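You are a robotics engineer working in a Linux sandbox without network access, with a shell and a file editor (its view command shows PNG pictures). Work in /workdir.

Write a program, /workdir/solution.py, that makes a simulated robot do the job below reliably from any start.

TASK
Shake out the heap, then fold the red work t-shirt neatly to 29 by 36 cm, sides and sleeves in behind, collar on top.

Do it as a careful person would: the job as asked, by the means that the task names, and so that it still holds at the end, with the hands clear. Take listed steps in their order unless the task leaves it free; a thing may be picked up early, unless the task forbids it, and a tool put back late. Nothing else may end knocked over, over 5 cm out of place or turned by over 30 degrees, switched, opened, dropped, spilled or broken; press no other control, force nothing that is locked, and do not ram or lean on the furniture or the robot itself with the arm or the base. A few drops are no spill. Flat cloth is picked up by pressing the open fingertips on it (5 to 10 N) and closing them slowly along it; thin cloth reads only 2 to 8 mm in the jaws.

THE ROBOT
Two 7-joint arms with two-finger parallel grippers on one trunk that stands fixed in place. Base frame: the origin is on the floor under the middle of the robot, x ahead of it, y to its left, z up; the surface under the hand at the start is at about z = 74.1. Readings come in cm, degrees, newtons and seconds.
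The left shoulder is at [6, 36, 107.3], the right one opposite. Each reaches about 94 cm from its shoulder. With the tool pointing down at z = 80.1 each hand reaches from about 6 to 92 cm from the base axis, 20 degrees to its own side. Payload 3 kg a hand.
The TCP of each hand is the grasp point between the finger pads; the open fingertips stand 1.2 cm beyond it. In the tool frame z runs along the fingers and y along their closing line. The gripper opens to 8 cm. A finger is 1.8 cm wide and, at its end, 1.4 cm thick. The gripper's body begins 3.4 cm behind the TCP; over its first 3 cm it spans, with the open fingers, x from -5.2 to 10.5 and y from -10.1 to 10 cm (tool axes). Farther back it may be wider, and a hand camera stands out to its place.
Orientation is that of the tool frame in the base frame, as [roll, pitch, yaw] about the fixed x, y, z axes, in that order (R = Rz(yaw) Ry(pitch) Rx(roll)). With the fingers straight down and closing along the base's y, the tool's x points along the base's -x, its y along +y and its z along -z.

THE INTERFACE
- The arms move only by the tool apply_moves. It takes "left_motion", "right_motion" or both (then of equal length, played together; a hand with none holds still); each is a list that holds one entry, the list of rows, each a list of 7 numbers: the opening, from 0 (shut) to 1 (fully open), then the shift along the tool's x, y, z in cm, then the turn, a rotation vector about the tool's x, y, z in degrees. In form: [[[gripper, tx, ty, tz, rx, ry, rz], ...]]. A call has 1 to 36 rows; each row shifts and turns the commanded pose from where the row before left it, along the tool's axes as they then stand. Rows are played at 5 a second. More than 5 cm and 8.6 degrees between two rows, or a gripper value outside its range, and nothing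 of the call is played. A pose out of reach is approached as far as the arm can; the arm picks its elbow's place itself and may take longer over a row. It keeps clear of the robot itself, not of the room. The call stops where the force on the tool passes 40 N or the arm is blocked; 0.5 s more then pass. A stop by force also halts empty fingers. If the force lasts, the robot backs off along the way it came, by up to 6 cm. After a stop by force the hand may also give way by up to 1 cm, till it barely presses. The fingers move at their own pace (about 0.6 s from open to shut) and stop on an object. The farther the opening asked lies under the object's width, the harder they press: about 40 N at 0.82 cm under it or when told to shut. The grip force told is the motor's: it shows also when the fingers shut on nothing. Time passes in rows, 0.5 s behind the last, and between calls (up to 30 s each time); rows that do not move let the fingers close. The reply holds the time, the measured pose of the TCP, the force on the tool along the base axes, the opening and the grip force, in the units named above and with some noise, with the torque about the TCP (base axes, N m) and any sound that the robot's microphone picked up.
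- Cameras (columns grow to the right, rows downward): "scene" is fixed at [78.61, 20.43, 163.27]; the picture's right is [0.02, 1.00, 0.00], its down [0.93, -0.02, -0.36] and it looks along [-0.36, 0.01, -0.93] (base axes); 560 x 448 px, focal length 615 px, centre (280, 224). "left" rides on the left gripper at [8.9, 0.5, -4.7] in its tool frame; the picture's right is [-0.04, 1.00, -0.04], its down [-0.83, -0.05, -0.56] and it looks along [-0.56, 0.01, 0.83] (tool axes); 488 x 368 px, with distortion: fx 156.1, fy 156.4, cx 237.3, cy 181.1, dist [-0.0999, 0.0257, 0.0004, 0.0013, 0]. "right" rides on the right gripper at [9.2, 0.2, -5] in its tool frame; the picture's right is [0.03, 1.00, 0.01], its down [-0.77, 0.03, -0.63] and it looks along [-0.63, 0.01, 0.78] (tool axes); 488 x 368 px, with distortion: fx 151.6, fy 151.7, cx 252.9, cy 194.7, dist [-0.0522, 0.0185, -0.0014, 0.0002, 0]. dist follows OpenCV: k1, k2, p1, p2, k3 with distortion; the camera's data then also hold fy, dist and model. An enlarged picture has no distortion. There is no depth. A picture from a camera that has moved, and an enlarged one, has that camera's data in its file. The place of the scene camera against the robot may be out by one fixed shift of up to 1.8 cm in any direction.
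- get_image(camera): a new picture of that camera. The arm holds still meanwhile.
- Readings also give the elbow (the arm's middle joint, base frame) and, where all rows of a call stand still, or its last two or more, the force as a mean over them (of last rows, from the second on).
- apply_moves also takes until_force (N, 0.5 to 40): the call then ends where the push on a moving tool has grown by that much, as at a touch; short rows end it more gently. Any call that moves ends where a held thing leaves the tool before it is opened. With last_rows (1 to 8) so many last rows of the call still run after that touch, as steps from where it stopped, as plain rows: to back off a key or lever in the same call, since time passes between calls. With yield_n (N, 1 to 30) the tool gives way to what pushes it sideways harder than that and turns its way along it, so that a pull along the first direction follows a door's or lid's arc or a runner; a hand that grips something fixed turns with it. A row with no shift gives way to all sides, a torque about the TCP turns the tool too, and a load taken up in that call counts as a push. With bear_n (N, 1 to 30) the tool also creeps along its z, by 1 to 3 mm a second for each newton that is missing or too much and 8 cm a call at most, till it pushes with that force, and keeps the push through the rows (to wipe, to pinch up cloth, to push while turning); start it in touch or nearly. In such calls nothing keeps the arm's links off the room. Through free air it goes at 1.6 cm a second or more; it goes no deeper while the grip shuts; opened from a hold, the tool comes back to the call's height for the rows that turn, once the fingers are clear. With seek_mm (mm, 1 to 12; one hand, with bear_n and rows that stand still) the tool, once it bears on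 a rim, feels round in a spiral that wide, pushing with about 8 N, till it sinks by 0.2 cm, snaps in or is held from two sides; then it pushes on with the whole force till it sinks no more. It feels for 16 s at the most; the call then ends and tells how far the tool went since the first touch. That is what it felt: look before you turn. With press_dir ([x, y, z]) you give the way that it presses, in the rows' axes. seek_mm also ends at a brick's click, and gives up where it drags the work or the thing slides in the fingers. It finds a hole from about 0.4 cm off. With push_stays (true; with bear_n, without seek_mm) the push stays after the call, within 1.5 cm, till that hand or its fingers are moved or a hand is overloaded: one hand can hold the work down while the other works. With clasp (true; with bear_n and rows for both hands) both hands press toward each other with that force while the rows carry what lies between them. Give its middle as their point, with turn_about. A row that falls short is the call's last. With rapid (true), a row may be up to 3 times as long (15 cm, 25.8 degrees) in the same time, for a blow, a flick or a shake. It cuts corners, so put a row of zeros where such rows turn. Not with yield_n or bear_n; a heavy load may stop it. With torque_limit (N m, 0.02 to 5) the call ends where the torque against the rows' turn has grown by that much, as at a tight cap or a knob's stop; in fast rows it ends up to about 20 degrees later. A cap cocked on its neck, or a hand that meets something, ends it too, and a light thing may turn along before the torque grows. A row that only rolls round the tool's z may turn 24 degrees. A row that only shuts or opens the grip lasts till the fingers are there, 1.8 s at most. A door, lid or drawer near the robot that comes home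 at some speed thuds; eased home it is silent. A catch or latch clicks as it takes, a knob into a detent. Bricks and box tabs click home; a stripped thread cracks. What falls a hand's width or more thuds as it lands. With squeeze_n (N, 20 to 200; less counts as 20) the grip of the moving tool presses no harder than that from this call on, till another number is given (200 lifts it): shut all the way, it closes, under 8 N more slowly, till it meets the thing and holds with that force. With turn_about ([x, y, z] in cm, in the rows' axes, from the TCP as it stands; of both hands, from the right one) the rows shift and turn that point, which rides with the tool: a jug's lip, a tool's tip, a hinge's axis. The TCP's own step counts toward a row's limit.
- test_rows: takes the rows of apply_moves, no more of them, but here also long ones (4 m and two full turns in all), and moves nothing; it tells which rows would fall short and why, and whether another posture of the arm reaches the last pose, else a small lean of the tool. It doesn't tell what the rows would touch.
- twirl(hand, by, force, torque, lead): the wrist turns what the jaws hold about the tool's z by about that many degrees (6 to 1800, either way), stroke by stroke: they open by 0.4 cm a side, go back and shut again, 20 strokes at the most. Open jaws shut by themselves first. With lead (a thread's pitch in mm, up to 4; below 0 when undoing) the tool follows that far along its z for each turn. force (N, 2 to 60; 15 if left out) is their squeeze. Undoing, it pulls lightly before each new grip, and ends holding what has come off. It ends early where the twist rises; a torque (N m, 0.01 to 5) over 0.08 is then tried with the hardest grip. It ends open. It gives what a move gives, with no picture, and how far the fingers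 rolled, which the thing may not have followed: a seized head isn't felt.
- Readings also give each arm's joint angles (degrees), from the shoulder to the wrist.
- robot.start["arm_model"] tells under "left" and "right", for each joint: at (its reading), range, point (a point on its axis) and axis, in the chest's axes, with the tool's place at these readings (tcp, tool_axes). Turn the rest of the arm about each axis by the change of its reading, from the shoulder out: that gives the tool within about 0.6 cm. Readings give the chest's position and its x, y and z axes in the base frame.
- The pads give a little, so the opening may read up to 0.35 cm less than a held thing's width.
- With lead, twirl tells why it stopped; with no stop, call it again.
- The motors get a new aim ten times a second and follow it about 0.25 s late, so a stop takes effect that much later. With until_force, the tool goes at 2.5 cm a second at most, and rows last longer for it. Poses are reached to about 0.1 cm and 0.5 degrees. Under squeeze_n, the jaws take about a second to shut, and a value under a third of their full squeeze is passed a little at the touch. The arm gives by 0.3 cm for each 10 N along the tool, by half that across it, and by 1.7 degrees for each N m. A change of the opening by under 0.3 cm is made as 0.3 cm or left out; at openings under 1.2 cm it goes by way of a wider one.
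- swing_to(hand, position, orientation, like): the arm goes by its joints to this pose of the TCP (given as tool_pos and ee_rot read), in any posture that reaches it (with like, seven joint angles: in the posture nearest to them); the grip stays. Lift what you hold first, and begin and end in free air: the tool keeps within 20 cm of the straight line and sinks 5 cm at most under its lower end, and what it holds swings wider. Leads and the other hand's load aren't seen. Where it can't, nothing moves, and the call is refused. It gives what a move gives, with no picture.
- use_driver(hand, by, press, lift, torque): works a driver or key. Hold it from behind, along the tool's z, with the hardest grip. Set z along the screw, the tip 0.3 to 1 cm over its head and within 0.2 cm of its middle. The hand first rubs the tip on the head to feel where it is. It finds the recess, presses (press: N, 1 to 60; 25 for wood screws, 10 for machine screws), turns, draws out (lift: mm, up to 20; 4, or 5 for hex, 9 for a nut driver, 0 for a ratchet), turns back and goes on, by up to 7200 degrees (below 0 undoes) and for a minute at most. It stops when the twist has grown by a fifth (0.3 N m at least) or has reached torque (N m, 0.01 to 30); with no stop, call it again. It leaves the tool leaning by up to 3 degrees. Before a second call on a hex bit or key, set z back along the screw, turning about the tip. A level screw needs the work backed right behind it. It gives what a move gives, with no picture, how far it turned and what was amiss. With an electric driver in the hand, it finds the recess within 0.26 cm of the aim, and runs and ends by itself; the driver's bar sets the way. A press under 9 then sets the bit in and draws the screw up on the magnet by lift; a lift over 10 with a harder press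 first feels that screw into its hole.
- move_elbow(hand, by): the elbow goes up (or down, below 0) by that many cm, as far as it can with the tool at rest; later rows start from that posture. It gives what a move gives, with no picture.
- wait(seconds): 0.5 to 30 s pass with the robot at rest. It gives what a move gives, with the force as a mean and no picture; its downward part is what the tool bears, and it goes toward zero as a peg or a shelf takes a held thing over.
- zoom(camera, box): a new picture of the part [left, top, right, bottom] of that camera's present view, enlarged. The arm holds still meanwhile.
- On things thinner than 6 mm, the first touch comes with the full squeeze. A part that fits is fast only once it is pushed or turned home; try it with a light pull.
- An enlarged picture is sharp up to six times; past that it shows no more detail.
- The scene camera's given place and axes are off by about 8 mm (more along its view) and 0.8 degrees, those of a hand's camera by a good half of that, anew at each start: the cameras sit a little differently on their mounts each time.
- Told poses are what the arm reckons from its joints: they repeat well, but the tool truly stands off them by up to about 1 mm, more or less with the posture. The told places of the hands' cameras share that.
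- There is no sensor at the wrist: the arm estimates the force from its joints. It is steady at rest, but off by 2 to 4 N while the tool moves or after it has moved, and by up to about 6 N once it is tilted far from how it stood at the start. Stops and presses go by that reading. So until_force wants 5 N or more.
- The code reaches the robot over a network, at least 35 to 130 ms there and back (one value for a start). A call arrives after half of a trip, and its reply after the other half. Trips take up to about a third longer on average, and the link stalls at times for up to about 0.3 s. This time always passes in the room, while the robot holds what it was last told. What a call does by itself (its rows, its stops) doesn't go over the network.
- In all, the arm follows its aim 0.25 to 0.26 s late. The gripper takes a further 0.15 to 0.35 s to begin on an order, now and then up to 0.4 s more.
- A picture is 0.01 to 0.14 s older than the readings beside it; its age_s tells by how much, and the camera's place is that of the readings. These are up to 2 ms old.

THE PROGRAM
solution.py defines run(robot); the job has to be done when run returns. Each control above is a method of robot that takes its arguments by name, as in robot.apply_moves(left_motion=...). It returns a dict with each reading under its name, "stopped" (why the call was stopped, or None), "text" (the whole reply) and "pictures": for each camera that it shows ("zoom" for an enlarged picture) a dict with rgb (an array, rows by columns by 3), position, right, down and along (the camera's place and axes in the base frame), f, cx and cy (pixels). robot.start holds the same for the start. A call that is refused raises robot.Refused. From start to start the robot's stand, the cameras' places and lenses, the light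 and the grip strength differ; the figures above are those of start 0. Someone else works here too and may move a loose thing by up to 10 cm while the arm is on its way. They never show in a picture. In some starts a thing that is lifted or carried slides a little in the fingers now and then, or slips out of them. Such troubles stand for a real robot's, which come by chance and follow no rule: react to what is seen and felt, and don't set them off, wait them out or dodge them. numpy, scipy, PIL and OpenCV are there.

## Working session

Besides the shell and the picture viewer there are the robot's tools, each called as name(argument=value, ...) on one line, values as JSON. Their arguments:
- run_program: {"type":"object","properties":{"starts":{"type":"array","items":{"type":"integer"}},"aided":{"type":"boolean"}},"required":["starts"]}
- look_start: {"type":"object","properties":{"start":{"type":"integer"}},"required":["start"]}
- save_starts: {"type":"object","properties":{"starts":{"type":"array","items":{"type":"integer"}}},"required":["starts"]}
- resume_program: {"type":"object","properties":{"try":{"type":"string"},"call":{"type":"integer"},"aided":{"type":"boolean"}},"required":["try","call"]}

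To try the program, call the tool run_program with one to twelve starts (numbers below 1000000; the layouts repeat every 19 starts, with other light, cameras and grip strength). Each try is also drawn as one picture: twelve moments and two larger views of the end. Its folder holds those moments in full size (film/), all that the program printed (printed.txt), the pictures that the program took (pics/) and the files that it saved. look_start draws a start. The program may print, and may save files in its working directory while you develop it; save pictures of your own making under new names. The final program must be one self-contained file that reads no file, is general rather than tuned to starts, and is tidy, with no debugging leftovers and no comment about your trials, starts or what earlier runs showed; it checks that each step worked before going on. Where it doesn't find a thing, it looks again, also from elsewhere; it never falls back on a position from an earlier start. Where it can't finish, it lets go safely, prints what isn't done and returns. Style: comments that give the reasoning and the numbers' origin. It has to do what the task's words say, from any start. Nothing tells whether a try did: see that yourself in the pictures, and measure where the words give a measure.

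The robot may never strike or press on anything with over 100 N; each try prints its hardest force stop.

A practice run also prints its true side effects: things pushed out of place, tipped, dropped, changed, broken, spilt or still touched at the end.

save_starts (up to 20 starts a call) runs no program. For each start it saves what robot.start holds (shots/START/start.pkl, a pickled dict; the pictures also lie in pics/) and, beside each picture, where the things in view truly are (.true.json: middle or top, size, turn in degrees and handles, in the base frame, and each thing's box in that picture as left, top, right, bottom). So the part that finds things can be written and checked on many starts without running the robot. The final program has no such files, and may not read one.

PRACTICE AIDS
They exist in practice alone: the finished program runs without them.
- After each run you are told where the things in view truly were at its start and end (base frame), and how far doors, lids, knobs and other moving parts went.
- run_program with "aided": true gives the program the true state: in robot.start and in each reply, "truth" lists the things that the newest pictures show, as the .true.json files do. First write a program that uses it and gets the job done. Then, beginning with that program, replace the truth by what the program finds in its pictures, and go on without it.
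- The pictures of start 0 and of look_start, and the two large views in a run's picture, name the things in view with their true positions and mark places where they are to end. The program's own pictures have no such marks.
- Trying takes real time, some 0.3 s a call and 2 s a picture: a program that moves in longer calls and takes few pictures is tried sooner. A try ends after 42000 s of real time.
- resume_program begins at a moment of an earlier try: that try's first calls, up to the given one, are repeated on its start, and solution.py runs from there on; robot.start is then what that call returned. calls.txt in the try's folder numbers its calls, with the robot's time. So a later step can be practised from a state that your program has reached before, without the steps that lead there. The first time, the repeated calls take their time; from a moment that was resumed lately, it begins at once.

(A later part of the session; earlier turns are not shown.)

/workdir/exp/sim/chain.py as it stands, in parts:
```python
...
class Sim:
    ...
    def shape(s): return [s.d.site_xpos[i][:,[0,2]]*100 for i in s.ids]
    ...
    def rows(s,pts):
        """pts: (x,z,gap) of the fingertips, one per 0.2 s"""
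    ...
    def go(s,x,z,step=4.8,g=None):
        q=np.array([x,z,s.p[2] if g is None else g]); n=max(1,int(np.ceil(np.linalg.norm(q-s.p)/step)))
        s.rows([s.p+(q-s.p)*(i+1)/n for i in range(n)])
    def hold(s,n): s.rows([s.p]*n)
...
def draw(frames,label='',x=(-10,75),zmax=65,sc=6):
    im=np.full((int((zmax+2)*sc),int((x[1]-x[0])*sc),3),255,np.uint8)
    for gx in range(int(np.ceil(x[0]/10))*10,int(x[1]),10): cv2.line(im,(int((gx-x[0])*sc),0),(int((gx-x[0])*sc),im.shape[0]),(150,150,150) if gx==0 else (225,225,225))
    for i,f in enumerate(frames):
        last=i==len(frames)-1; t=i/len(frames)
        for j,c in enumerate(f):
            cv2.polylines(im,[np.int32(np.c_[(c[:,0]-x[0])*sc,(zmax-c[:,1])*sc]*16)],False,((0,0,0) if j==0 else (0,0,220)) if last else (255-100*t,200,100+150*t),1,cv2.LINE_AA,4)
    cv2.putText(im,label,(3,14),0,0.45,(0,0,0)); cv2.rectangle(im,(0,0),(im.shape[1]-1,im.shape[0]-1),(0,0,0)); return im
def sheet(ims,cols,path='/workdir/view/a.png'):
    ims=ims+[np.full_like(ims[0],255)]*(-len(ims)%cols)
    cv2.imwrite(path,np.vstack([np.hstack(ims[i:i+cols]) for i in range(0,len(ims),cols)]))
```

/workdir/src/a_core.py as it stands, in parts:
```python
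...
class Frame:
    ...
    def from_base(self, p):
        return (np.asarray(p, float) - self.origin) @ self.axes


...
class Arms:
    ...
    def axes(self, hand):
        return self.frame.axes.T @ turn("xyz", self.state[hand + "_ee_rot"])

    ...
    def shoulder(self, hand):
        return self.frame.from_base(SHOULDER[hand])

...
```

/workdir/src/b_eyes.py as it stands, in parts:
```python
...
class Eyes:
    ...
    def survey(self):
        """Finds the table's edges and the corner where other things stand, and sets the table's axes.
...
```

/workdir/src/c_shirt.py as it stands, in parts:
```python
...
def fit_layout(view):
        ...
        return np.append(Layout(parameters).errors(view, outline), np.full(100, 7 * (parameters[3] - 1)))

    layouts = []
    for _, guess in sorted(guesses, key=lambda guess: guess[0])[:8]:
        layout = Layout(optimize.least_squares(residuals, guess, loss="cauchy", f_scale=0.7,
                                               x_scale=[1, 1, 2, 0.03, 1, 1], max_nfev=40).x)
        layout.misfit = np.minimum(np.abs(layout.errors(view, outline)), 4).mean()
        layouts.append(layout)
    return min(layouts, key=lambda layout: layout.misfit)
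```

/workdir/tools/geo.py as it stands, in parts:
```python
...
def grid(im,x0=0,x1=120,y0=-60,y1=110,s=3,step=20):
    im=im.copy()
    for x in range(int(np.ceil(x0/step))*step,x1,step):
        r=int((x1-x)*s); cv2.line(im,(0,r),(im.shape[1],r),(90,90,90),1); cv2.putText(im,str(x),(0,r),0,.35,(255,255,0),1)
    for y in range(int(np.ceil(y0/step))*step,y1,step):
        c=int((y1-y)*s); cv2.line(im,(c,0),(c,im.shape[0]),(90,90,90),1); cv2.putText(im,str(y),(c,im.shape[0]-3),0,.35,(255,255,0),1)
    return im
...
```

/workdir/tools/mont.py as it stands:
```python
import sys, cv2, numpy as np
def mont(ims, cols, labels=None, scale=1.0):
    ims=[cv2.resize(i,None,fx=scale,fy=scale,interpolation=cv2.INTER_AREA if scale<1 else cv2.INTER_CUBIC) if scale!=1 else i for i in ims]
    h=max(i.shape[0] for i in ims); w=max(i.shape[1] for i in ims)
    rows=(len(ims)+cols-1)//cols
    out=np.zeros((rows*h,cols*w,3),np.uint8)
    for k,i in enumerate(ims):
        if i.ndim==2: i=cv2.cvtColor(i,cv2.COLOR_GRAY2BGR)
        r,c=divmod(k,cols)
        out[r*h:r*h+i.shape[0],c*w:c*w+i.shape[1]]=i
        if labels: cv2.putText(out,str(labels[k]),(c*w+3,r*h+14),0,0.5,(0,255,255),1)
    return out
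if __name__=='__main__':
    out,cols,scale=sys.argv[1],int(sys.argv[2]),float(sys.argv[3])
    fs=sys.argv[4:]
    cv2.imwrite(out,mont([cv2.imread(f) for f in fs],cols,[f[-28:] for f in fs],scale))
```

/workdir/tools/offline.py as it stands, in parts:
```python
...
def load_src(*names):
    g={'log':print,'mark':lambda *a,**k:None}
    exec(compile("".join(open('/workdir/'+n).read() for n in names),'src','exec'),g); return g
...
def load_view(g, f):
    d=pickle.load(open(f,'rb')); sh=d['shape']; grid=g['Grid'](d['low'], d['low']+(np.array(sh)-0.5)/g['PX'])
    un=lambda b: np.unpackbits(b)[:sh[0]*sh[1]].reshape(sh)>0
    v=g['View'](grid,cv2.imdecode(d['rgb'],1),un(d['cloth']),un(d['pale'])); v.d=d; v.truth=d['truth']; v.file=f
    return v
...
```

```bash
cd /workdir && cat exp/sim/lay3.py; cat tools/mock.py; cat tools/offline.py; cat tools/mkresume.py
```

```text
from chain import *
ims=[]
for L,start,reach in ((35,17,36),(35,10,36),(45,22,50)):
  for k in [dict(air=0,mu=0.8),dict(air=1.2,mu=0.5),dict(air=1.2,visc=0.002,mu=0.8),dict(air=0.6,mu=0.8,lg=3.2),dict(air=0,visc=0.003,mu=0.5)]:
    s=Sim([(start,L+14,L)],[(0,0,'a')],ds=2.5,**k); s.d.qpos[2]=np.pi/2; s.start([start,L+14,0])
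    top=L+(8 if L>40 else 6); s.go(reach,top,9); s.frames=[]; s.go(reach-2,top-5.5,99); s.go(reach-3.5,top-13,99); s.go(4,4,10); s.go(0,1,3); s.hold(2)
    ims.append(draw(s.frames,f'{L} tip {s.shape()[0][-1,0]:.1f}',x=(-5,65),zmax=55,sc=4))
sheet(ims,5)
"""Kinematic dry run: python tools/mock.py view.pkl[:folds[:opened]] ..."""
import sys,time; sys.path.insert(0,'/workdir/tools')
from offline import *
from scipy.spatial.transform import Rotation as Rot
g=load_src('src/a_core.py','src/b_eyes.py','src/c_shirt.py','src/d_job.py')
np.set_printoptions(precision=1,suppress=True,linewidth=200)
VERB='-v' in sys.argv
class R:
    class Refused(Exception): pass
    def __init__(s):
        s.start=pickle.load(open('/workdir/shots/0/start.pkl','rb')); s.s={k:v for k,v in s.start.items() if k!='pictures'}; s.s['stopped']=None
    def swing_to(s,hand,position,orientation,like=None):
        s.s[hand+'_tool_pos']=position; s.s[hand+'_ee_rot']=orientation; return dict(s.s)
    def wait(s,**k): return dict(s.s)
    def apply_moves(s,**k):
        for h in ('left','right'):
            if h+'_motion' in k:
                p=np.array(s.s[h+'_tool_pos'],float); M=g['turn']('xyz',s.s[h+'_ee_rot']); sp=[];near=[]
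                for r in k[h+'_motion'][0]:
                    f=3 if k.get('rapid') else 1
                    assert np.linalg.norm(r[1:4])<=5*f and np.linalg.norm(r[4:])<=8.6*f and 0<=r[0]<=1,r
                    p=p+M@r[1:4]; M=M@Rot.from_rotvec(r[4:],degrees=True).as_matrix()
                    a=s.arms; q=a.frame.from_base(p); sp.append(a.spare_reach(h,q,a.frame.axes.T@M)); near.append(np.linalg.norm((q-a.shoulder(h))[:2]))
                s.s[h+'_tool_pos']=p.tolist(); s.s[h+'_ee_rot']=Rot.from_matrix(M).as_euler('xyz',degrees=True).tolist(); s.s[h+'_finger_gap']=max(r[0]*8,0.35)
                if VERB or min(sp)<0 or min(near)<24: print('   ',h[0],len(sp),q,'lean %.0f'%np.degrees(np.arccos(min(1,-M[2,2]))),'spare %.1f near %.0f'%(min(sp),min(near)))
        return dict(s.s)
for arg in sys.argv[1:]:
    if arg=='-v': continue
    f,*st=arg.split(':'); v=load_view(g,f); r=R(); job=g['Job'](r); r.arms=job.arms
    job.arms.frame=g['Frame'](v.d['origin'],g['heading'](v.d['axes'][:,0])); e=job.eyes
    e.deep,e.clutter,e.grid=v.d['deep'],np.array([29,94.]),v.grid
    e.top_view=lambda *a,**k: v
    e.hanging=lambda *a: np.array([[0,0,15.]])
    t=time.time(); print(f,'sh',job.arms.shoulder('left')[:2],job.arms.shoulder('right')[:2],round(time.time()-t,1))
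    if st: job.stage=['spread','halved','one side in','folded'][int(st[0])]
    try: job.step()
    except g['Mishap'] as m: print('MISHAP',m); job.let_go()
import sys, glob, pickle, os
sys.path.insert(0,'/workdir/tools')
from geo import loadpic
from mont import mont
def load_src(*names):
    g={'log':print,'mark':lambda *a,**k:None}
    exec(compile("".join(open('/workdir/'+n).read() for n in names),'src','exec'),g); return g
import numpy as np, cv2
def load_view(g, f):
    d=pickle.load(open(f,'rb')); sh=d['shape']; grid=g['Grid'](d['low'], d['low']+(np.array(sh)-0.5)/g['PX'])
    un=lambda b: np.unpackbits(b)[:sh[0]*sh[1]].reshape(sh)>0
    v=g['View'](grid,cv2.imdecode(d['rgb'],1),un(d['cloth']),un(d['pale'])); v.d=d; v.truth=d['truth']; v.file=f
    return v
def canvas(v,boost=False):
    im=v.rgb[...,::-1].copy()
    if boost:
        r=v.rgb[...,0].astype('f4'); m=np.median(r[v.cloth])
        im[v.cloth]=np.clip(128+(r[v.cloth]/m-1)*350,0,255)[:,None]
    return np.ascontiguousarray(im[::-1,::-1])
def px(v,pts): 
    pts=np.asarray(pts,float).reshape(-1,np.shape(pts)[-1])
    return np.round(np.c_[v.grid.shape[1]-1-(pts[:,1]-v.grid.low[1])*4, v.grid.shape[0]-1-(pts[:,0]-v.grid.low[0])*4]).astype(np.int32)
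def draw_truth(v,im):
    if v.truth:
        for p,l in zip(px(v,v.truth['c']+[v.truth['neck']]),['h0','h1','s2','s3','n']):
            cv2.circle(im,tuple(p),3,(255,255,0),-1); cv2.putText(im,l,(p[0]+4,p[1]-4),0,.5,(255,255,0),1)
"""usage: mkresume.py view.pkl folds steps -> exp/resume.py (state of the job at that look)"""
import sys,pickle,numpy as np
d=pickle.load(open(sys.argv[1],'rb'))
open('/workdir/exp/resume.py','w').write(f'''
STEPS, LIMIT = {sys.argv[3]}, {sys.argv[4] if len(sys.argv)>4 else 0}
def _init(self, robot):
    self.arms = arms = Arms(robot)
    arms.frame = Frame({d['origin'].tolist()}, heading({d['axes'][:,0].tolist()}))
    arms.call("wait", seconds=0.5)
    pics = {{h: arms.call("get_image", camera=h)["pictures"][h] for h in HANDS}}
    arms.state["pictures"] = pics
    arms.opening = {{h: arms.gap(h) if arms.gap(h) > 2 else 0 for h in HANDS}}
    self.eyes = e = Eyes(arms); self.hands = Hands(arms); self.folds = {sys.argv[2]}; self.spreads = 1; self.kept = False
    e.deep, e.clutter = {float(d['deep'])}, np.array({np.asarray(d['clutter']).tolist()})
    e.grey = {{h: np.array(g) for h, g in {({h:g.tolist() for h,g in d['grey'].items()})}.items()}}
    e.grid = Grid((-12, -12), (e.deep + 2, 130))
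Job.__init__ = _init
Job.prepare = lambda self: None
''')
```

```bash
cd /workdir/exp/sim && cat > lay4.py <<'E'
from chain import *
ims=[]
def env(h,far65):  # reach envelope
    R=np.hypot(far65+37,32); return np.sqrt(R*R-(h-33)**2)-37 if h>33 else R-37-(33-h)*0.1
line=[(59,65),(57.5,59.5)]+[tuple(p) for p in np.linspace((55.5,52),(4,5),7)]
def old(far,farmax):
    l=[(farmax,65),(farmax-1.5,59.5)]+[tuple(p) for p in np.linspace((farmax-3.5,52),(4,5),7)]
    return [(min(o,far-0.27*(65-h)),h) for o,h in l]
def new(far): return [(min(o,env(h,far)),h) for o,h in line]
cases=[(43,'old44',old(44,57)),(43,'new44',new(44)),(43,'old44/47',old(44,47)),(43,'full',new(60)),(56,'old47',old(47,47)),(56,'new47',new(47))]
for L,name,path in cases:
  out=[]
  for k in [dict(air=0,mu=0.8),dict(air=1.2,mu=0.5),dict(air=1.2,visc=0.002,mu=0.8),dict(air=0.6,mu=0.8,lg=3.2),dict(air=0,visc=0.003,mu=0.5)]:
    start=19
    s=Sim([(start,69,L)],[(0,0,'a')],ds=L/round(L/2.5),**k); s.d.qpos[2]=np.pi/2; s.start([start,69,0])
    n=5 if name in('old44','new44','full') else 4
    s.rows([s.p+(np.array([path[0][0],64,0])-s.p)*(i+1)/n for i in range(n)]); s.frames=[]
    for o,h in path[1:]: s.go(o,h-1,99)
    s.go(0,1,3); s.hold(2)
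    ims.append(draw(s.frames,f'{L} {name} tip {s.shape()[0][-1,0]:.1f}',x=(-5,75),zmax=60,sc=3.5)); out.append(round(s.shape()[0][-1,0],1))
  print(L,name,out)
sheet(ims,5)
E
python lay4.py
```

```text
43 old44 [np.float64(25.0), np.float64(27.7), np.float64(32.8), np.float64(34.1), np.float64(32.8)]
43 new44 [np.float64(42.9), np.float64(42.9), np.float64(37.8), np.float64(42.9), np.float64(32.7)]
43 old44/47 [np.float64(23.0), np.float64(27.7), np.float64(38.7), np.float64(32.5), np.float64(32.8)]
43 full [np.float64(42.9), np.float64(42.9), np.float64(42.9), np.float64(42.9), np.float64(42.9)]
56 old47 [np.float64(51.1), np.float64(55.9), np.float64(50.8), np.float64(55.9), np.float64(55.9)]
56 new47 [np.float64(55.9), np.float64(55.9), np.float64(40.6), np.float64(55.9), np.float64(45.7)]
```

View /workdir/view/a.png

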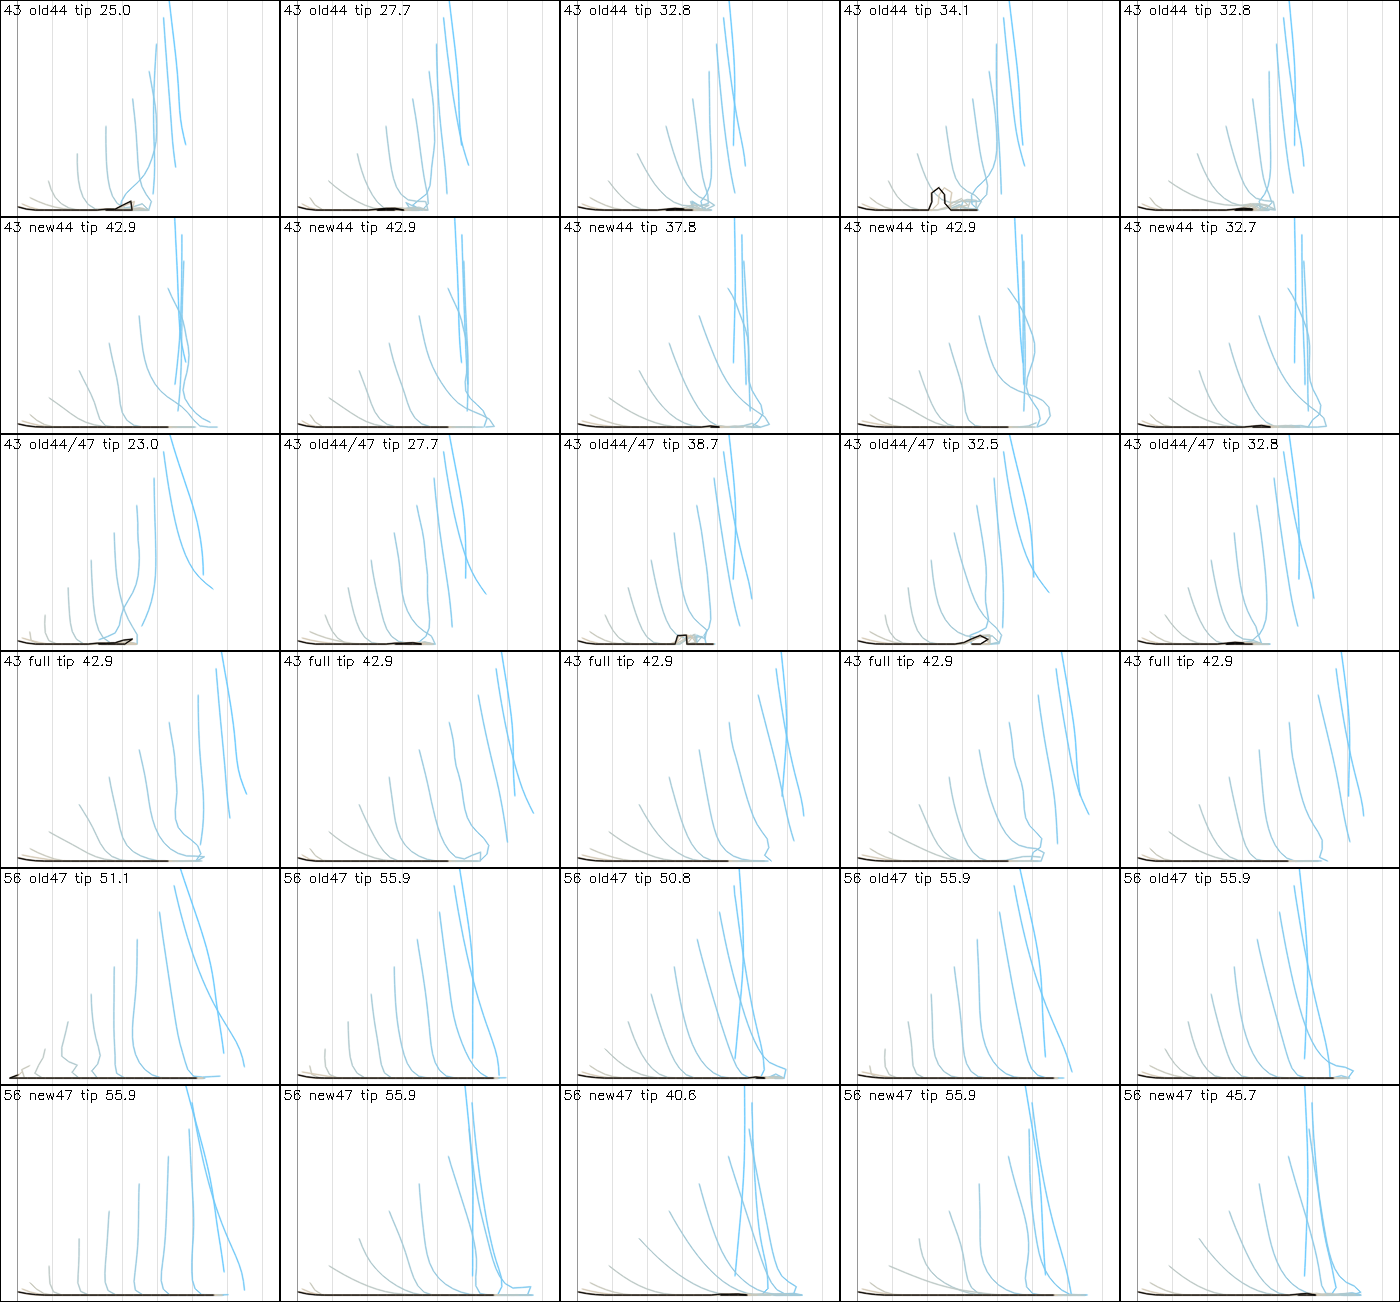

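```bash
cd /workdir/exp/sim && cat > lay5.py <<'E'
from chain import *
def env(h,far65):
    R=np.hypot(far65+37,32); return np.sqrt(R*R-(h-33)**2)-37 if h>33 else R-37-(33-h)*0.1
def heights(depth):
    top=1.16*depth; return [top,top-5.5]+list(np.linspace(top-13,5,round(depth/9)+1))
def new(depth,far,a,b,cap=None): return [(min(a*h+b,depth+3,cap or env(h,far)),h) for h in heights(depth)]
for a,b in ((1,-0.5),(1.05,-1),(0.95,-0.5),(0.9,0)):
 for L,name,start,path in [(43,'R44',19,new(56,44,a,b)),(43,'R52',18,new(56,52,a,b)),(43,'R60',18,new(56,60,a,b)),(56,'L47',18,new(56,47,a,b)),(56,'L53',18,new(56,53,a,b)),(56,'L60',18,new(56,60,a,b)),(34,'half',17,new(36,0,a,b,37)),(31,'half',17,new(36,0,a,b,37))]:
  out=[]
  for k in [dict(air=0,mu=0.8),dict(air=1.2,mu=0.5),dict(air=1.2,visc=0.002,mu=0.8),dict(air=0.6,mu=0.8,lg=3.2),dict(air=0,visc=0.003,mu=0.5)]:
    z0=69 if L>40 else 49
    s=Sim([(start,z0,L)],[(0,0,'a')],ds=L/round(L/2.5),**k); s.d.qpos[2]=np.pi/2; s.start([start,z0,0])
    n=5 if name[0]=='R' else int(np.ceil(np.hypot(path[0][0]-start,6)/9))
    s.rows([s.p+(np.array([path[0][0],path[0][1]-1,0])-s.p)*(i+1)/n for i in range(n)]); s.frames=[]
    for o,h in path[1:]: s.go(o,h-1,99)
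    s.go(0,1,3); s.hold(2)
    out.append(float(round(s.shape()[0][-1,0],1)))
  print(a,b,L,name,out,flush=True)
E
timeout 550 python lay5.py
```

```text
1 -0.5 43 R44 [42.9, 42.9, 42.9, 42.9, 42.9]
1 -0.5 43 R52 [42.9, 42.9, 42.9, 42.9, 42.9]
1 -0.5 43 R60 [34.3, 42.9, 42.9, 28.0, 42.9]
1 -0.5 56 L47 [55.9, 55.9, 45.7, 55.9, 45.7]
1 -0.5 56 L53 [55.9, 55.9, 45.7, 55.9, 50.8]
1 -0.5 56 L60 [55.9, 55.9, 50.8, 55.9, 55.9]
1 -0.5 34 half [32.5, 33.9, 33.9, 33.9, 33.9]
1 -0.5 31 half [23.9, 26.3, 30.9, 29.5, 30.9]
1.05 -1 43 R44 [42.9, 42.9, 37.8, 42.9, 37.8]
1.05 -1 43 R52 [42.9, 42.9, 42.9, 42.9, 42.9]
1.05 -1 43 R60 [37.8, 42.9, 42.9, 42.9, 42.9]
1.05 -1 56 L47 [55.9, 55.9, 40.6, 55.9, 45.7]
1.05 -1 56 L53 [55.9, 55.9, 45.7, 55.9, 50.8]
1.05 -1 56 L60 [55.9, 55.9, 50.8, 55.9, 50.8]
1.05 -1 34 half [33.9, 33.9, 33.9, 33.9, 33.9]
1.05 -1 31 half [26.0, 30.9, 30.9, 30.9, 30.9]
0.95 -0.5 43 R44 [42.9, 42.9, 42.9, 42.9, 42.9]
0.95 -0.5 43 R52 [36.3, 41.5, 42.9, 32.5, 42.5]
0.95 -0.5 43 R60 [27.7, 28.1, 42.9, 38.1, 42.7]
0.95 -0.5 56 L47 [55.9, 55.9, 45.7, 55.9, 45.7]
0.95 -0.5 56 L53 [54.2, 55.9, 50.8, 55.9, 50.8]
0.95 -0.5 56 L60 [54.2, 55.9, 55.9, 55.9, 55.9]
0.95 -0.5 34 half [31.6, 33.9, 33.9, 33.9, 33.9]
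0.95 -0.5 31 half [22.5, 26.0, 30.9, 26.0, 30.3]
0.9 0 43 R44 [42.9, 42.9, 42.9, 42.9, 42.9]
0.9 0 43 R52 [32.7, 39.2, 42.9, 37.7, 40.1]
0.9 0 43 R60 [18.9, 39.1, 42.9, 35.5, 40.3]
0.9 0 56 L47 [55.9, 55.9, 45.7, 55.9, 50.8]
0.9 0 56 L53 [51.6, 55.9, 50.8, 55.9, 55.9]
0.9 0 56 L60 [51.5, 55.9, 55.9, 55.9, 55.9]
0.9 0 34 half [30.4, 33.9, 33.9, 33.9, 33.9]
0.9 0 31 half [22.0, 26.0, 30.9, 26.0, 28.7]
```

```bash
cd /workdir && cat > /tmp/t1.py <<'E'
import sys; sys.path.insert(0,'/workdir/tools')
from offline import *
g=load_src('src/a_core.py','src/b_eyes.py','src/c_shirt.py','src/d_job.py'); g['log']=lambda *a:None
np.set_printoptions(precision=1,suppress=True)
for f in sorted(glob.glob('runs/012_*/v*.pkl')):
    v=load_view(g,f)
    if v.area>2300:
        c=np.array(v.truth['c']); fl=g['Flat'](v); l=g['fit_layout'](v)
        print(f[9:-4],'area',round(v.area),'open',v.truth['open'],'full',round(v.area/v.truth['open']),'hh %.1f'%np.linalg.norm(c[0]-c[1]),'up',int(v.face_up),'pale',round(v.pale.sum()/16),np.array([fl.length,fl.width,*fl.skews]),'size %.3f mis %.2f'%(l.size,l.misfit))
E
python /tmp/t1.py; cat tools/t_survey.py
```

```text
start0/v06_c73 area 2940 open 0.84 full 3501 hh 41.8 up 0 pale 0 [65.9 44.1  0.1 -0.6] size 0.955 mis 0.24
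start0/v07_c89 area 2962 open 0.85 full 3485 hh 41.4 up 1 pale 41 [66.4 45.4 -1.3 -2.9] size 0.961 mis 0.30
start1/v03_c34 area 2408 open 0.68 full 3542 hh 37.2 up 0 pale 0 [ 69.3  55.8 -24.9  -9.9] size 1.006 mis 0.37
start1/v04_c50 area 3046 open 0.84 full 3626 hh 39.1 up 1 pale 66 [66.8 44.5  1.4 -0.4] size 0.967 mis 0.26
start10/v08_c98 area 2559 open 0.75 full 3412 hh 26.8 up 1 pale 44 [ 62.4  42.5   9.2 -11.9] size 0.888 mis 0.77
start10/v09_c113 area 2784 open 0.8 full 3480 hh 32.4 up 0 pale 0 [66.5 44.  -4.5 -6.3] size 0.957 mis 0.33
start10/v10_c128 area 2789 open 0.79 full 3531 hh 28.9 up 1 pale 47 [ 66.   43.5   1.2 -10.2] size 0.952 mis 0.45
start10/v11_c143 area 2659 open 0.76 full 3498 hh 34.9 up 0 pale 0 [65.4 41.8  0.6 -3.1] size 0.947 mis 0.37
start10/v12_c158 area 2834 open 0.8 full 3542 hh 29.8 up 1 pale 47 [ 64.3  46.3   7.3 -12. ] size 0.934 mis 0.50
start11/v04_c50 area 2685 open 0.77 full 3487 hh 28.3 up 1 pale 54 [ 61.6  46.7  -3.5 -10. ] size 0.948 mis 1.15
start11/v05_c65 area 2664 open 0.76 full 3506 hh 29.1 up 0 pale 1 [ 64.8  52.  -10.4 -12.7] size 0.951 mis 0.52
start11/v06_c80 area 3058 open 0.88 full 3474 hh 39.9 up 1 pale 55 [65.8 47.   5.8  3. ] size 0.962 mis 0.33
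start17/v06_c72 area 2488 open 0.68 full 3659 hh 34.7 up 0 pale 0 [ 69.8  60.9 -30.8 -11.8] size 1.035 mis 0.32
start17/v07_c87 area 2894 open 0.79 full 3663 hh 36.7 up 1 pale 52 [65.9 43.6  0.7 -2.7] size 0.954 mis 0.37
start18/v04_c48 area 3118 open 0.86 full 3626 hh 40.9 up 1 pale 59 [67.3 46.6 -2.5 -3.1] size 0.975 mis 0.27
start3/v06_c73 area 3050 open 0.84 full 3631 hh 34.7 up 0 pale 0 [67.5 45.   0.6  0.2] size 0.969 mis 0.27
start3/v07_c88 area 3001 open 0.83 full 3615 hh 40.8 up 1 pale 52 [67.8 45.4 -3.7 -1.2] size 0.972 mis 0.27
start5/v04_c49 area 2893 open 0.81 full 3571 hh 28.9 up 1 pale 83 [65.6 44.2  5.  -3.3] size 0.948 mis 0.49
start7/v04_c50 area 2445 open 0.71 full 3444 hh 43.3 up 0 pale 18 [64.5 42.3 -9.9  4.5] size 0.942 mis 0.57
start7/v05_c65 area 3139 open 0.91 full 3450 hh 41.2 up 0 pale 0 [65.5 47.7  0.9 -1.8] size 0.942 mis 0.60
start7/v06_c80 area 2453 open 0.7 full 3505 hh 40.7 up 0 pale 0 [ 66.6  42.9 -12.8   0.6] size 0.968 mis 0.45
start7/v07_c96 area 2856 open 0.81 full 3526 hh 37.5 up 0 pale 0 [66.8 43.1  2.6  2.5] size 0.955 mis 0.36
start7/v08_c111 area 3042 open 0.86 full 3538 hh 41.3 up 1 pale 76 [67.1 46.2 -2.7 -0.6] size 0.972 mis 0.17
start8/v04_c50 area 2538 open 0.7 full 3626 hh 20.5 up 1 pale 37 [ 63.   42.4   2.4 -15.3] size 0.940 mis 1.06
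start8/v05_c66 area 3020 open 0.83 full 3639 hh 40.3 up 0 pale 0 [68.7 44.7 -1.5 -0.4] size 0.986 mis 0.19
start8/v06_c81 area 3166 open 0.89 full 3557 hh 41.4 up 1 pale 36 [67.8 46.3 -0.2 -1. ] size 0.982 mis 0.22
import sys; sys.path.insert(0,'/workdir/tools')
from offline import *
g=load_src('src/a_core.py','src/b_eyes.py')
ims=[];labs=[]
for d in sys.argv[1:]:
    n=int(d.split('start')[-1])
    if n>18: continue
    start=pickle.load(open(f'/workdir/shots/{n}/start.pkl','rb'))
    pic=loadpic(sorted(glob.glob(d+'/pics/*_zoom.png'))[0])
    class R:
        def zoom(self,**k): return {'pictures':{'zoom':pic}}
    r=R(); r.start=start
    a=g['Arms'](r); e=g['Eyes'](a); ok=e.survey()
    print(d, ok, np.round(a.frame.origin,1), round(g['heading'](a.frame.axes[:,0]),1), e.deep, np.round(e.clutter))
    ims.append(pic['rgb'][...,::-1]); labs.append(d)
cv2.imwrite('/workdir/view/a.png',mont(ims,4,labs,0.45))
```

```bash
cd /workdir && cp src/d_job.py exp/d_job_v5.py && cat > /tmp/t2.py <<'E'
import sys; sys.path.insert(0,'/workdir/tools')
from offline import *
src="".join(open('/workdir/src/'+n).read() for n in ('a_core.py','b_eyes.py','c_shirt.py','d_job.py')).replace("return min(layouts, key=lambda layout: layout.misfit)","return sorted(layouts, key=lambda layout: layout.misfit)")
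g={'log':lambda *a:None,'mark':lambda *a,**k:None}; exec(src,g)
out={}
for f in sorted(glob.glob('runs/01[012]_*/v*.pkl')):
    v=load_view(g,f)
    if v.grid.shape[1]>500 and 1200<v.area and v.truth:
        c=np.array(v.truth['c'])[:,:2]
        if max(np.linalg.norm(c[0]-c[2]),np.linalg.norm(c[1]-c[3]),np.linalg.norm(c[2]-c[3]))<58 : continue
        out[f]=[(l.parameters,l.misfit) for l in g['fit_layout'](v)]
pickle.dump(out,open('/tmp/fits.pkl','wb')); print(len(out))
E
time python /tmp/t2.py
```

```text
177
real	0m43.914s
user	0m43.474s
sys	0m0.532s
```

save_starts(starts=[100,101,102,103,104,105,106,107,108,109,110,111,112,113,114,115,116,117,118,119])

```text
shots/100: start.pkl, pics/000_scene.true.json, pics/000_right.true.json, pics/000_left.true.json
shots/101: start.pkl, pics/000_scene.true.json, pics/000_right.true.json, pics/000_left.true.json
shots/102: start.pkl, pics/000_scene.true.json, pics/000_right.true.json, pics/000_left.true.json
shots/103: start.pkl, pics/000_scene.true.json, pics/000_right.true.json, pics/000_left.true.json
shots/104: start.pkl, pics/000_scene.true.json, pics/000_right.true.json, pics/000_left.true.json
shots/105: start.pkl, pics/000_scene.true.json, pics/000_right.true.json, pics/000_left.true.json
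shots/106: start.pkl, pics/000_scene.true.json, pics/000_right.true.json, pics/000_left.true.json
shots/107: start.pkl, pics/000_scene.true.json, pics/000_right.true.json, pics/000_left.true.json
shots/108: start.pkl, pics/000_scene.true.json, pics/000_right.true.json, pics/000_left.true.json
shots/109: start.pkl, pics/000_scene.true.json, pics/000_right.true.json, pics/000_left.true.json
shots/110: start.pkl, pics/000_scene.true.json, pics/000_right.true.json, pics/000_left.true.json
shots/111: start.pkl, pics/000_scene.true.json, pics/000_right.true.json, pics/000_left.true.json
shots/112: start.pkl, pics/000_scene.true.json, pics/000_right.true.json, pics/000_left.true.json
shots/113: start.pkl, pics/000_scene.true.json, pics/000_right.true.json, pics/000_left.true.json
shots/114: start.pkl, pics/000_scene.true.json, pics/000_right.true.json, pics/000_left.true.json
shots/115: start.pkl, pics/000_scene.true.json, pics/000_right.true.json, pics/000_left.true.json
shots/116: start.pkl, pics/000_scene.true.json, pics/000_right.true.json, pics/000_left.true.json
shots/117: start.pkl, pics/000_scene.true.json, pics/000_right.true.json, pics/000_left.true.json
shots/118: start.pkl, pics/000_scene.true.json, pics/000_right.true.json, pics/000_left.true.json
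shots/119: start.pkl, pics/000_scene.true.json, pics/000_right.true.json, pics/000_left.true.json
```

```bash
cd /workdir && cat > /tmp/t3.py <<'E'
import sys; sys.path.insert(0,'/workdir/tools')
from offline import *
g=load_src('src/a_core.py','src/b_eyes.py')
np.set_printoptions(precision=2,suppress=True)
ims=[];labs=[]
for n in range(100,120):
    class R: pass
    r=R(); r.start=pickle.load(open(f'shots/{n}/start.pkl','rb'))
    a=g['Arms'](r); e=g['Eyes'](a); s=f'{n} (layout {n%19})'
    for h in ('left','right'):
        rgb=r.start['pictures'][h]['rgb']; t=g['chroma'](rgb)-e.grey[h]
        red=g['largest'](cv2.erode((t[...,0]>0.28).astype('u1'),np.ones((5,5)))>0)
        ring=(cv2.dilate(red.astype('u1'),np.ones((41,41)))>0)&~(cv2.dilate(red.astype('u1'),np.ones((21,21)))>0)
        s+=f' | {h[0]} grey {e.grey[h]} red {np.percentile(t[red][:,0],[2,50])} mat {np.median(t[ring],0)}'
        if h=='left':
            im=rgb[...,::-1].copy(); cs,_=cv2.findContours((t[...,0]>0.28).astype('u1'),cv2.RETR_LIST,1); cv2.drawContours(im,cs,-1,(0,255,255),1); ims.append(im); labs.append(str(n))
    print(s)
cv2.imwrite('view/a.png',mont(ims,5,labs,0.7))
E
python /tmp/t3.py
```

```text
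100 (layout 5) | l grey [0.03 0.03] red [0.52 0.65] mat [-0.19  0.27] | r grey [-0.04  0.08] red [0.46 0.8 ] mat [-0.17  0.27]
101 (layout 6) | l grey [ 0.02 -0.02] red [0.6  0.77] mat [-0.15  0.22] | r grey [-0.06  0.02] red [0.54 0.73] mat [-0.18  0.24]
102 (layout 7) | l grey [-0.04  0.07] red [0.43 0.59] mat [-0.23  0.19] | r grey [0.05 0.03] red [0.44 0.59] mat [-0.22  0.18]
103 (layout 8) | l grey [0.01 0.04] red [0.52 0.66] mat [-0.31  0.18] | r grey [-0.06  0.04] red [0.51 0.69] mat [-0.22  0.16]
104 (layout 9) | l grey [ 0.06 -0.  ] red [0.72 0.91] mat [-0.26  0.3 ] | r grey [ 0.09 -0.05] red [0.51 0.79] mat [-0.2   0.26]
105 (layout 10) | l grey [0.07 0.  ] red [0.44 0.6 ] mat [-0.16  0.19] | r grey [0.06 0.02] red [0.4  0.56] mat [-0.17  0.19]
106 (layout 11) | l grey [0.04 0.  ] red [0.6  0.76] mat [-0.29  0.28] | r grey [-0.07  0.08] red [0.48 0.66] mat [-0.21  0.19]
107 (layout 12) | l grey [-0.01  0.  ] red [0.68 0.86] mat [-0.18  0.2 ] | r grey [0.01 0.02] red [0.59 0.81] mat [-0.16  0.18]
108 (layout 13) | l grey [ 0.06 -0.04] red [0.5  0.73] mat [-0.27  0.3 ] | r grey [-0.    0.02] red [0.44 0.67] mat [-0.26  0.26]
109 (layout 14) | l grey [0.05 0.01] red [0.48 0.64] mat [-0.17  0.14] | r grey [0.05 0.03] red [0.51 0.67] mat [-0.17  0.14]
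110 (layout 15) | l grey [-0.01  0.05] red [0.54 0.82] mat [-0.23  0.26] | r grey [0.02 0.05] red [0.56 0.81] mat [-0.21  0.25]
111 (layout 16) | l grey [-0.1   0.09] red [0.54 0.68] mat [-0.2   0.23] | r grey [-0.01 -0.02] red [0.46 0.65] mat [-0.18  0.23]
112 (layout 17) | l grey [-0.03  0.02] red [0.46 0.61] mat [-0.19  0.2 ] | r grey [-0.02  0.03] red [0.46 0.67] mat [-0.16  0.18]
113 (layout 18) | l grey [0.07 0.02] red [0.45 0.72] mat [-0.19  0.26] | r grey [ 0.07 -0.03] red [0.44 0.66] mat [-0.17  0.23]
114 (layout 0) | l grey [-0.04  0.02] red [0.54 0.66] mat [-0.21  0.23] | r grey [ 0.03 -0.02] red [0.47 0.62] mat [-0.16  0.17]
115 (layout 1) | l grey [-0.03 -0.02] red [0.46 0.67] mat [-0.14  0.2 ] | r grey [-0.01  0.01] red [0.45 0.68] mat [-0.07  0.15]
116 (layout 2) | l grey [-0.09  0.06] red [0.54 0.67] mat [-0.14  0.14] | r grey [-0.01  0.06] red [0.44 0.71] mat [-0.16  0.16]
117 (layout 3) | l grey [ 0.03 -0.01] red [0.46 0.67] mat [-0.35  0.28] | r grey [0.01 0.05] red [0.5  0.68] mat [-0.27  0.24]
118 (layout 4) | l grey [0.01 0.08] red [0.49 0.68] mat [-0.2  0.2] | r grey [-0.02  0.03] red [0.44 0.62] mat [-0.19  0.19]
119 (layout 5) | l grey [-0.07  0.02] red [0.51 0.61] mat [-0.22  0.24] | r grey [-0.07  0.06] red [0.41 0.61] mat [-0.19  0.21]
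```

View /workdir/view/a.png

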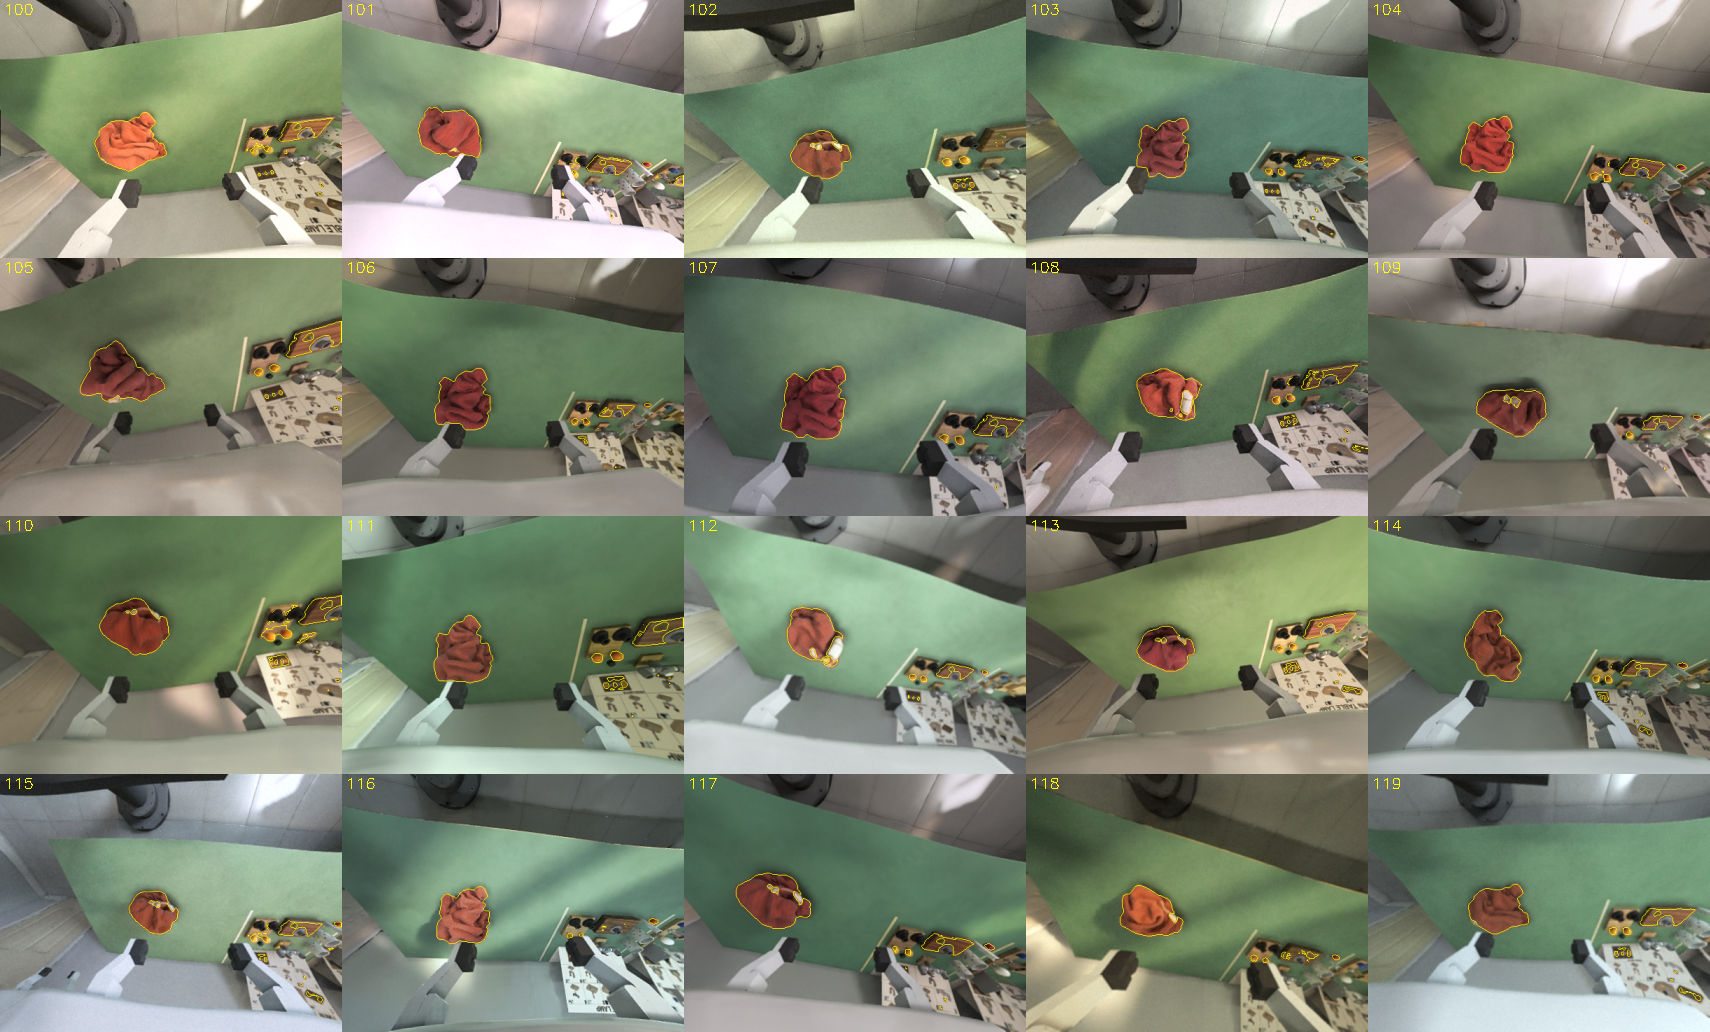

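```bash
cd /workdir && cat > tools/t_stand.py <<'E'
import sys; sys.path.insert(0,'/workdir/tools')
from offline import *
g=load_src('src/a_core.py','src/b_eyes.py')
np.set_printoptions(precision=0,suppress=True)
for n in map(int,sys.argv[1:]):
    start=pickle.load(open(f'shots/{n}/start.pkl','rb'))
    class R:
        def zoom(self,**k): return {'pictures':{'zoom':start['pictures']['left']}}
    r=R(); r.start=start
    a=g['Arms'](r); e=g['Eyes'](a); ok=e.survey()
    import json
    t=[t for t in (lambda d: d if isinstance(d,list) else d.get('things',d))(json.load(open(f'shots/{n}/pics/000_left.true.json'))) if 'shirt' in t['name']][0]
    print(n,ok,'yaw %.0f'%g['heading'](a.frame.axes[:,0]),'corner',a.frame.origin[:2],'L',a.shoulder('left')[:2],'R',a.shoulder('right')[:2],'heap',a.frame.from_base(t['centre'])[:2],'base',np.array(t['centre'][:2]),'hands',np.array(start['left_tool_pos']),np.array(start['right_tool_pos']))
E
python tools/t_stand.py 10 3 $(seq 100 119)
```

```text
10 True yaw 14 corner [ 36. -10.] L [-18.  51.] R [-35. -19.] heap [27. 41.] base [52. 37.] hands [ 38.  45. 107.] [ 41.   4. 108.]
3 True yaw -8 corner [ 29. -22.] L [-31.  54.] R [-21. -17.] heap [30. 45.] base [65. 18.] hands [ 48.  34. 110.] [ 41.  -5. 110.]
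100 True yaw 6 corner [ 32. -16.] L [-21.  54.] R [-28. -18.] heap [32. 45.] base [60. 32.] hands [ 45.  51. 105.] [ 48.   8. 107.]
101 True yaw -4 corner [ 29. -15.] L [-27.  50.] R [-22. -22.] heap [30. 41.] base [62. 24.] hands [ 44.  49. 103.] [ 54.   2. 107.]
102 True yaw 4 corner [ 32. -14.] L [-22.  52.] R [-28. -20.] heap [30. 43.] base [59. 31.] hands [ 40.  48. 105.] [ 41.   6. 108.]
103 True yaw -2 corner [ 28. -17.] L [-24.  53.] R [-22. -19.] heap [34. 45.] base [64. 27.] hands [ 41.  36. 104.] [ 48.   4. 103.]
104 True yaw -10 corner [ 26. -23.] L [-30.  54.] R [-17. -17.] heap [34. 46.] base [68. 17.] hands [ 48.  40. 112.] [ 41.  -5. 105.]
105 True yaw 13 corner [36. -8.] L [-19.  49.] R [-35. -21.] heap [26. 39.] base [52. 36.] hands [ 40.  54. 104.] [ 48.   9. 109.]
106 True yaw -6 corner [ 26. -19.] L [-26.  52.] R [-19. -20.] heap [35. 45.] base [66. 23.] hands [ 46.  42. 105.] [ 41.  -5. 106.]
107 True yaw -10 corner [ 27. -18.] L [-30.  49.] R [-17. -21.] heap [34. 44.] base [68. 19.] hands [ 46.  33. 110.] [ 41.  -5. 107.]
108 True yaw 8 corner [ 33. -13.] L [-19.  52.] R [-30. -20.] heap [31. 47.] base [57. 39.] hands [ 35.  44. 111.] [ 59.   2. 101.]
109 True yaw -6 corner [ 29. -21.] L [-29.  54.] R [-21. -17.] heap [27. 48.] base [61. 23.] hands [ 39.  34. 103.] [ 66.  -2. 107.]
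110 True yaw 10 corner [ 31. -11.] L [-17.  50.] R [-29. -21.] heap [30. 43.] base [54. 36.] hands [ 42.  47. 107.] [ 54.  10. 106.]
111 True yaw 10 corner [ 33. -12.] L [-18.  52.] R [-30. -19.] heap [34. 46.] base [58. 38.] hands [ 37.  56. 106.] [ 48.   7. 105.]
112 True yaw -7 corner [ 27. -22.] L [-28.  55.] R [-19. -16.] heap [31. 45.] base [64. 19.] hands [ 46.  33. 109.] [ 53. -10. 112.]
113 True yaw 8 corner [31. -9.] L [-19.  48.] R [-29. -23.] heap [30. 42.] base [55. 37.] hands [ 35.  50. 106.] [ 48.   6. 102.]
114 True yaw -4 corner [ 30. -18.] L [-28.  52.] R [-22. -20.] heap [33. 47.] base [66. 26.] hands [ 45.  42. 104.] [ 58.   2. 108.]
115 True yaw -4 corner [ 31. -17.] L [-28.  52.] R [-24. -20.] heap [29. 43.] base [63. 24.] hands [ 43.  37. 108.] [ 64.   3. 105.]
116 True yaw -8 corner [ 30. -18.] L [-31.  50.] R [-21. -22.] heap [34. 44.] base [70. 21.] hands [ 46.  40. 107.] [ 66.  -5. 103.]
117 True yaw -8 corner [ 30. -20.] L [-32.  52.] R [-22. -20.] heap [29. 42.] base [65. 18.] hands [ 54.  42. 103.] [ 48.  -5. 103.]
118 True yaw -10 corner [ 24. -23.] L [-29.  55.] R [-15. -16.] heap [30. 44.] base [62. 14.] hands [ 40.  34. 111.] [ 48.  -8. 106.]
119 True yaw 5 corner [ 32. -13.] L [-22.  51.] R [-28. -21.] heap [31. 43.] base [60. 32.] hands [ 39.  48. 108.] [ 48.   9. 109.]
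```

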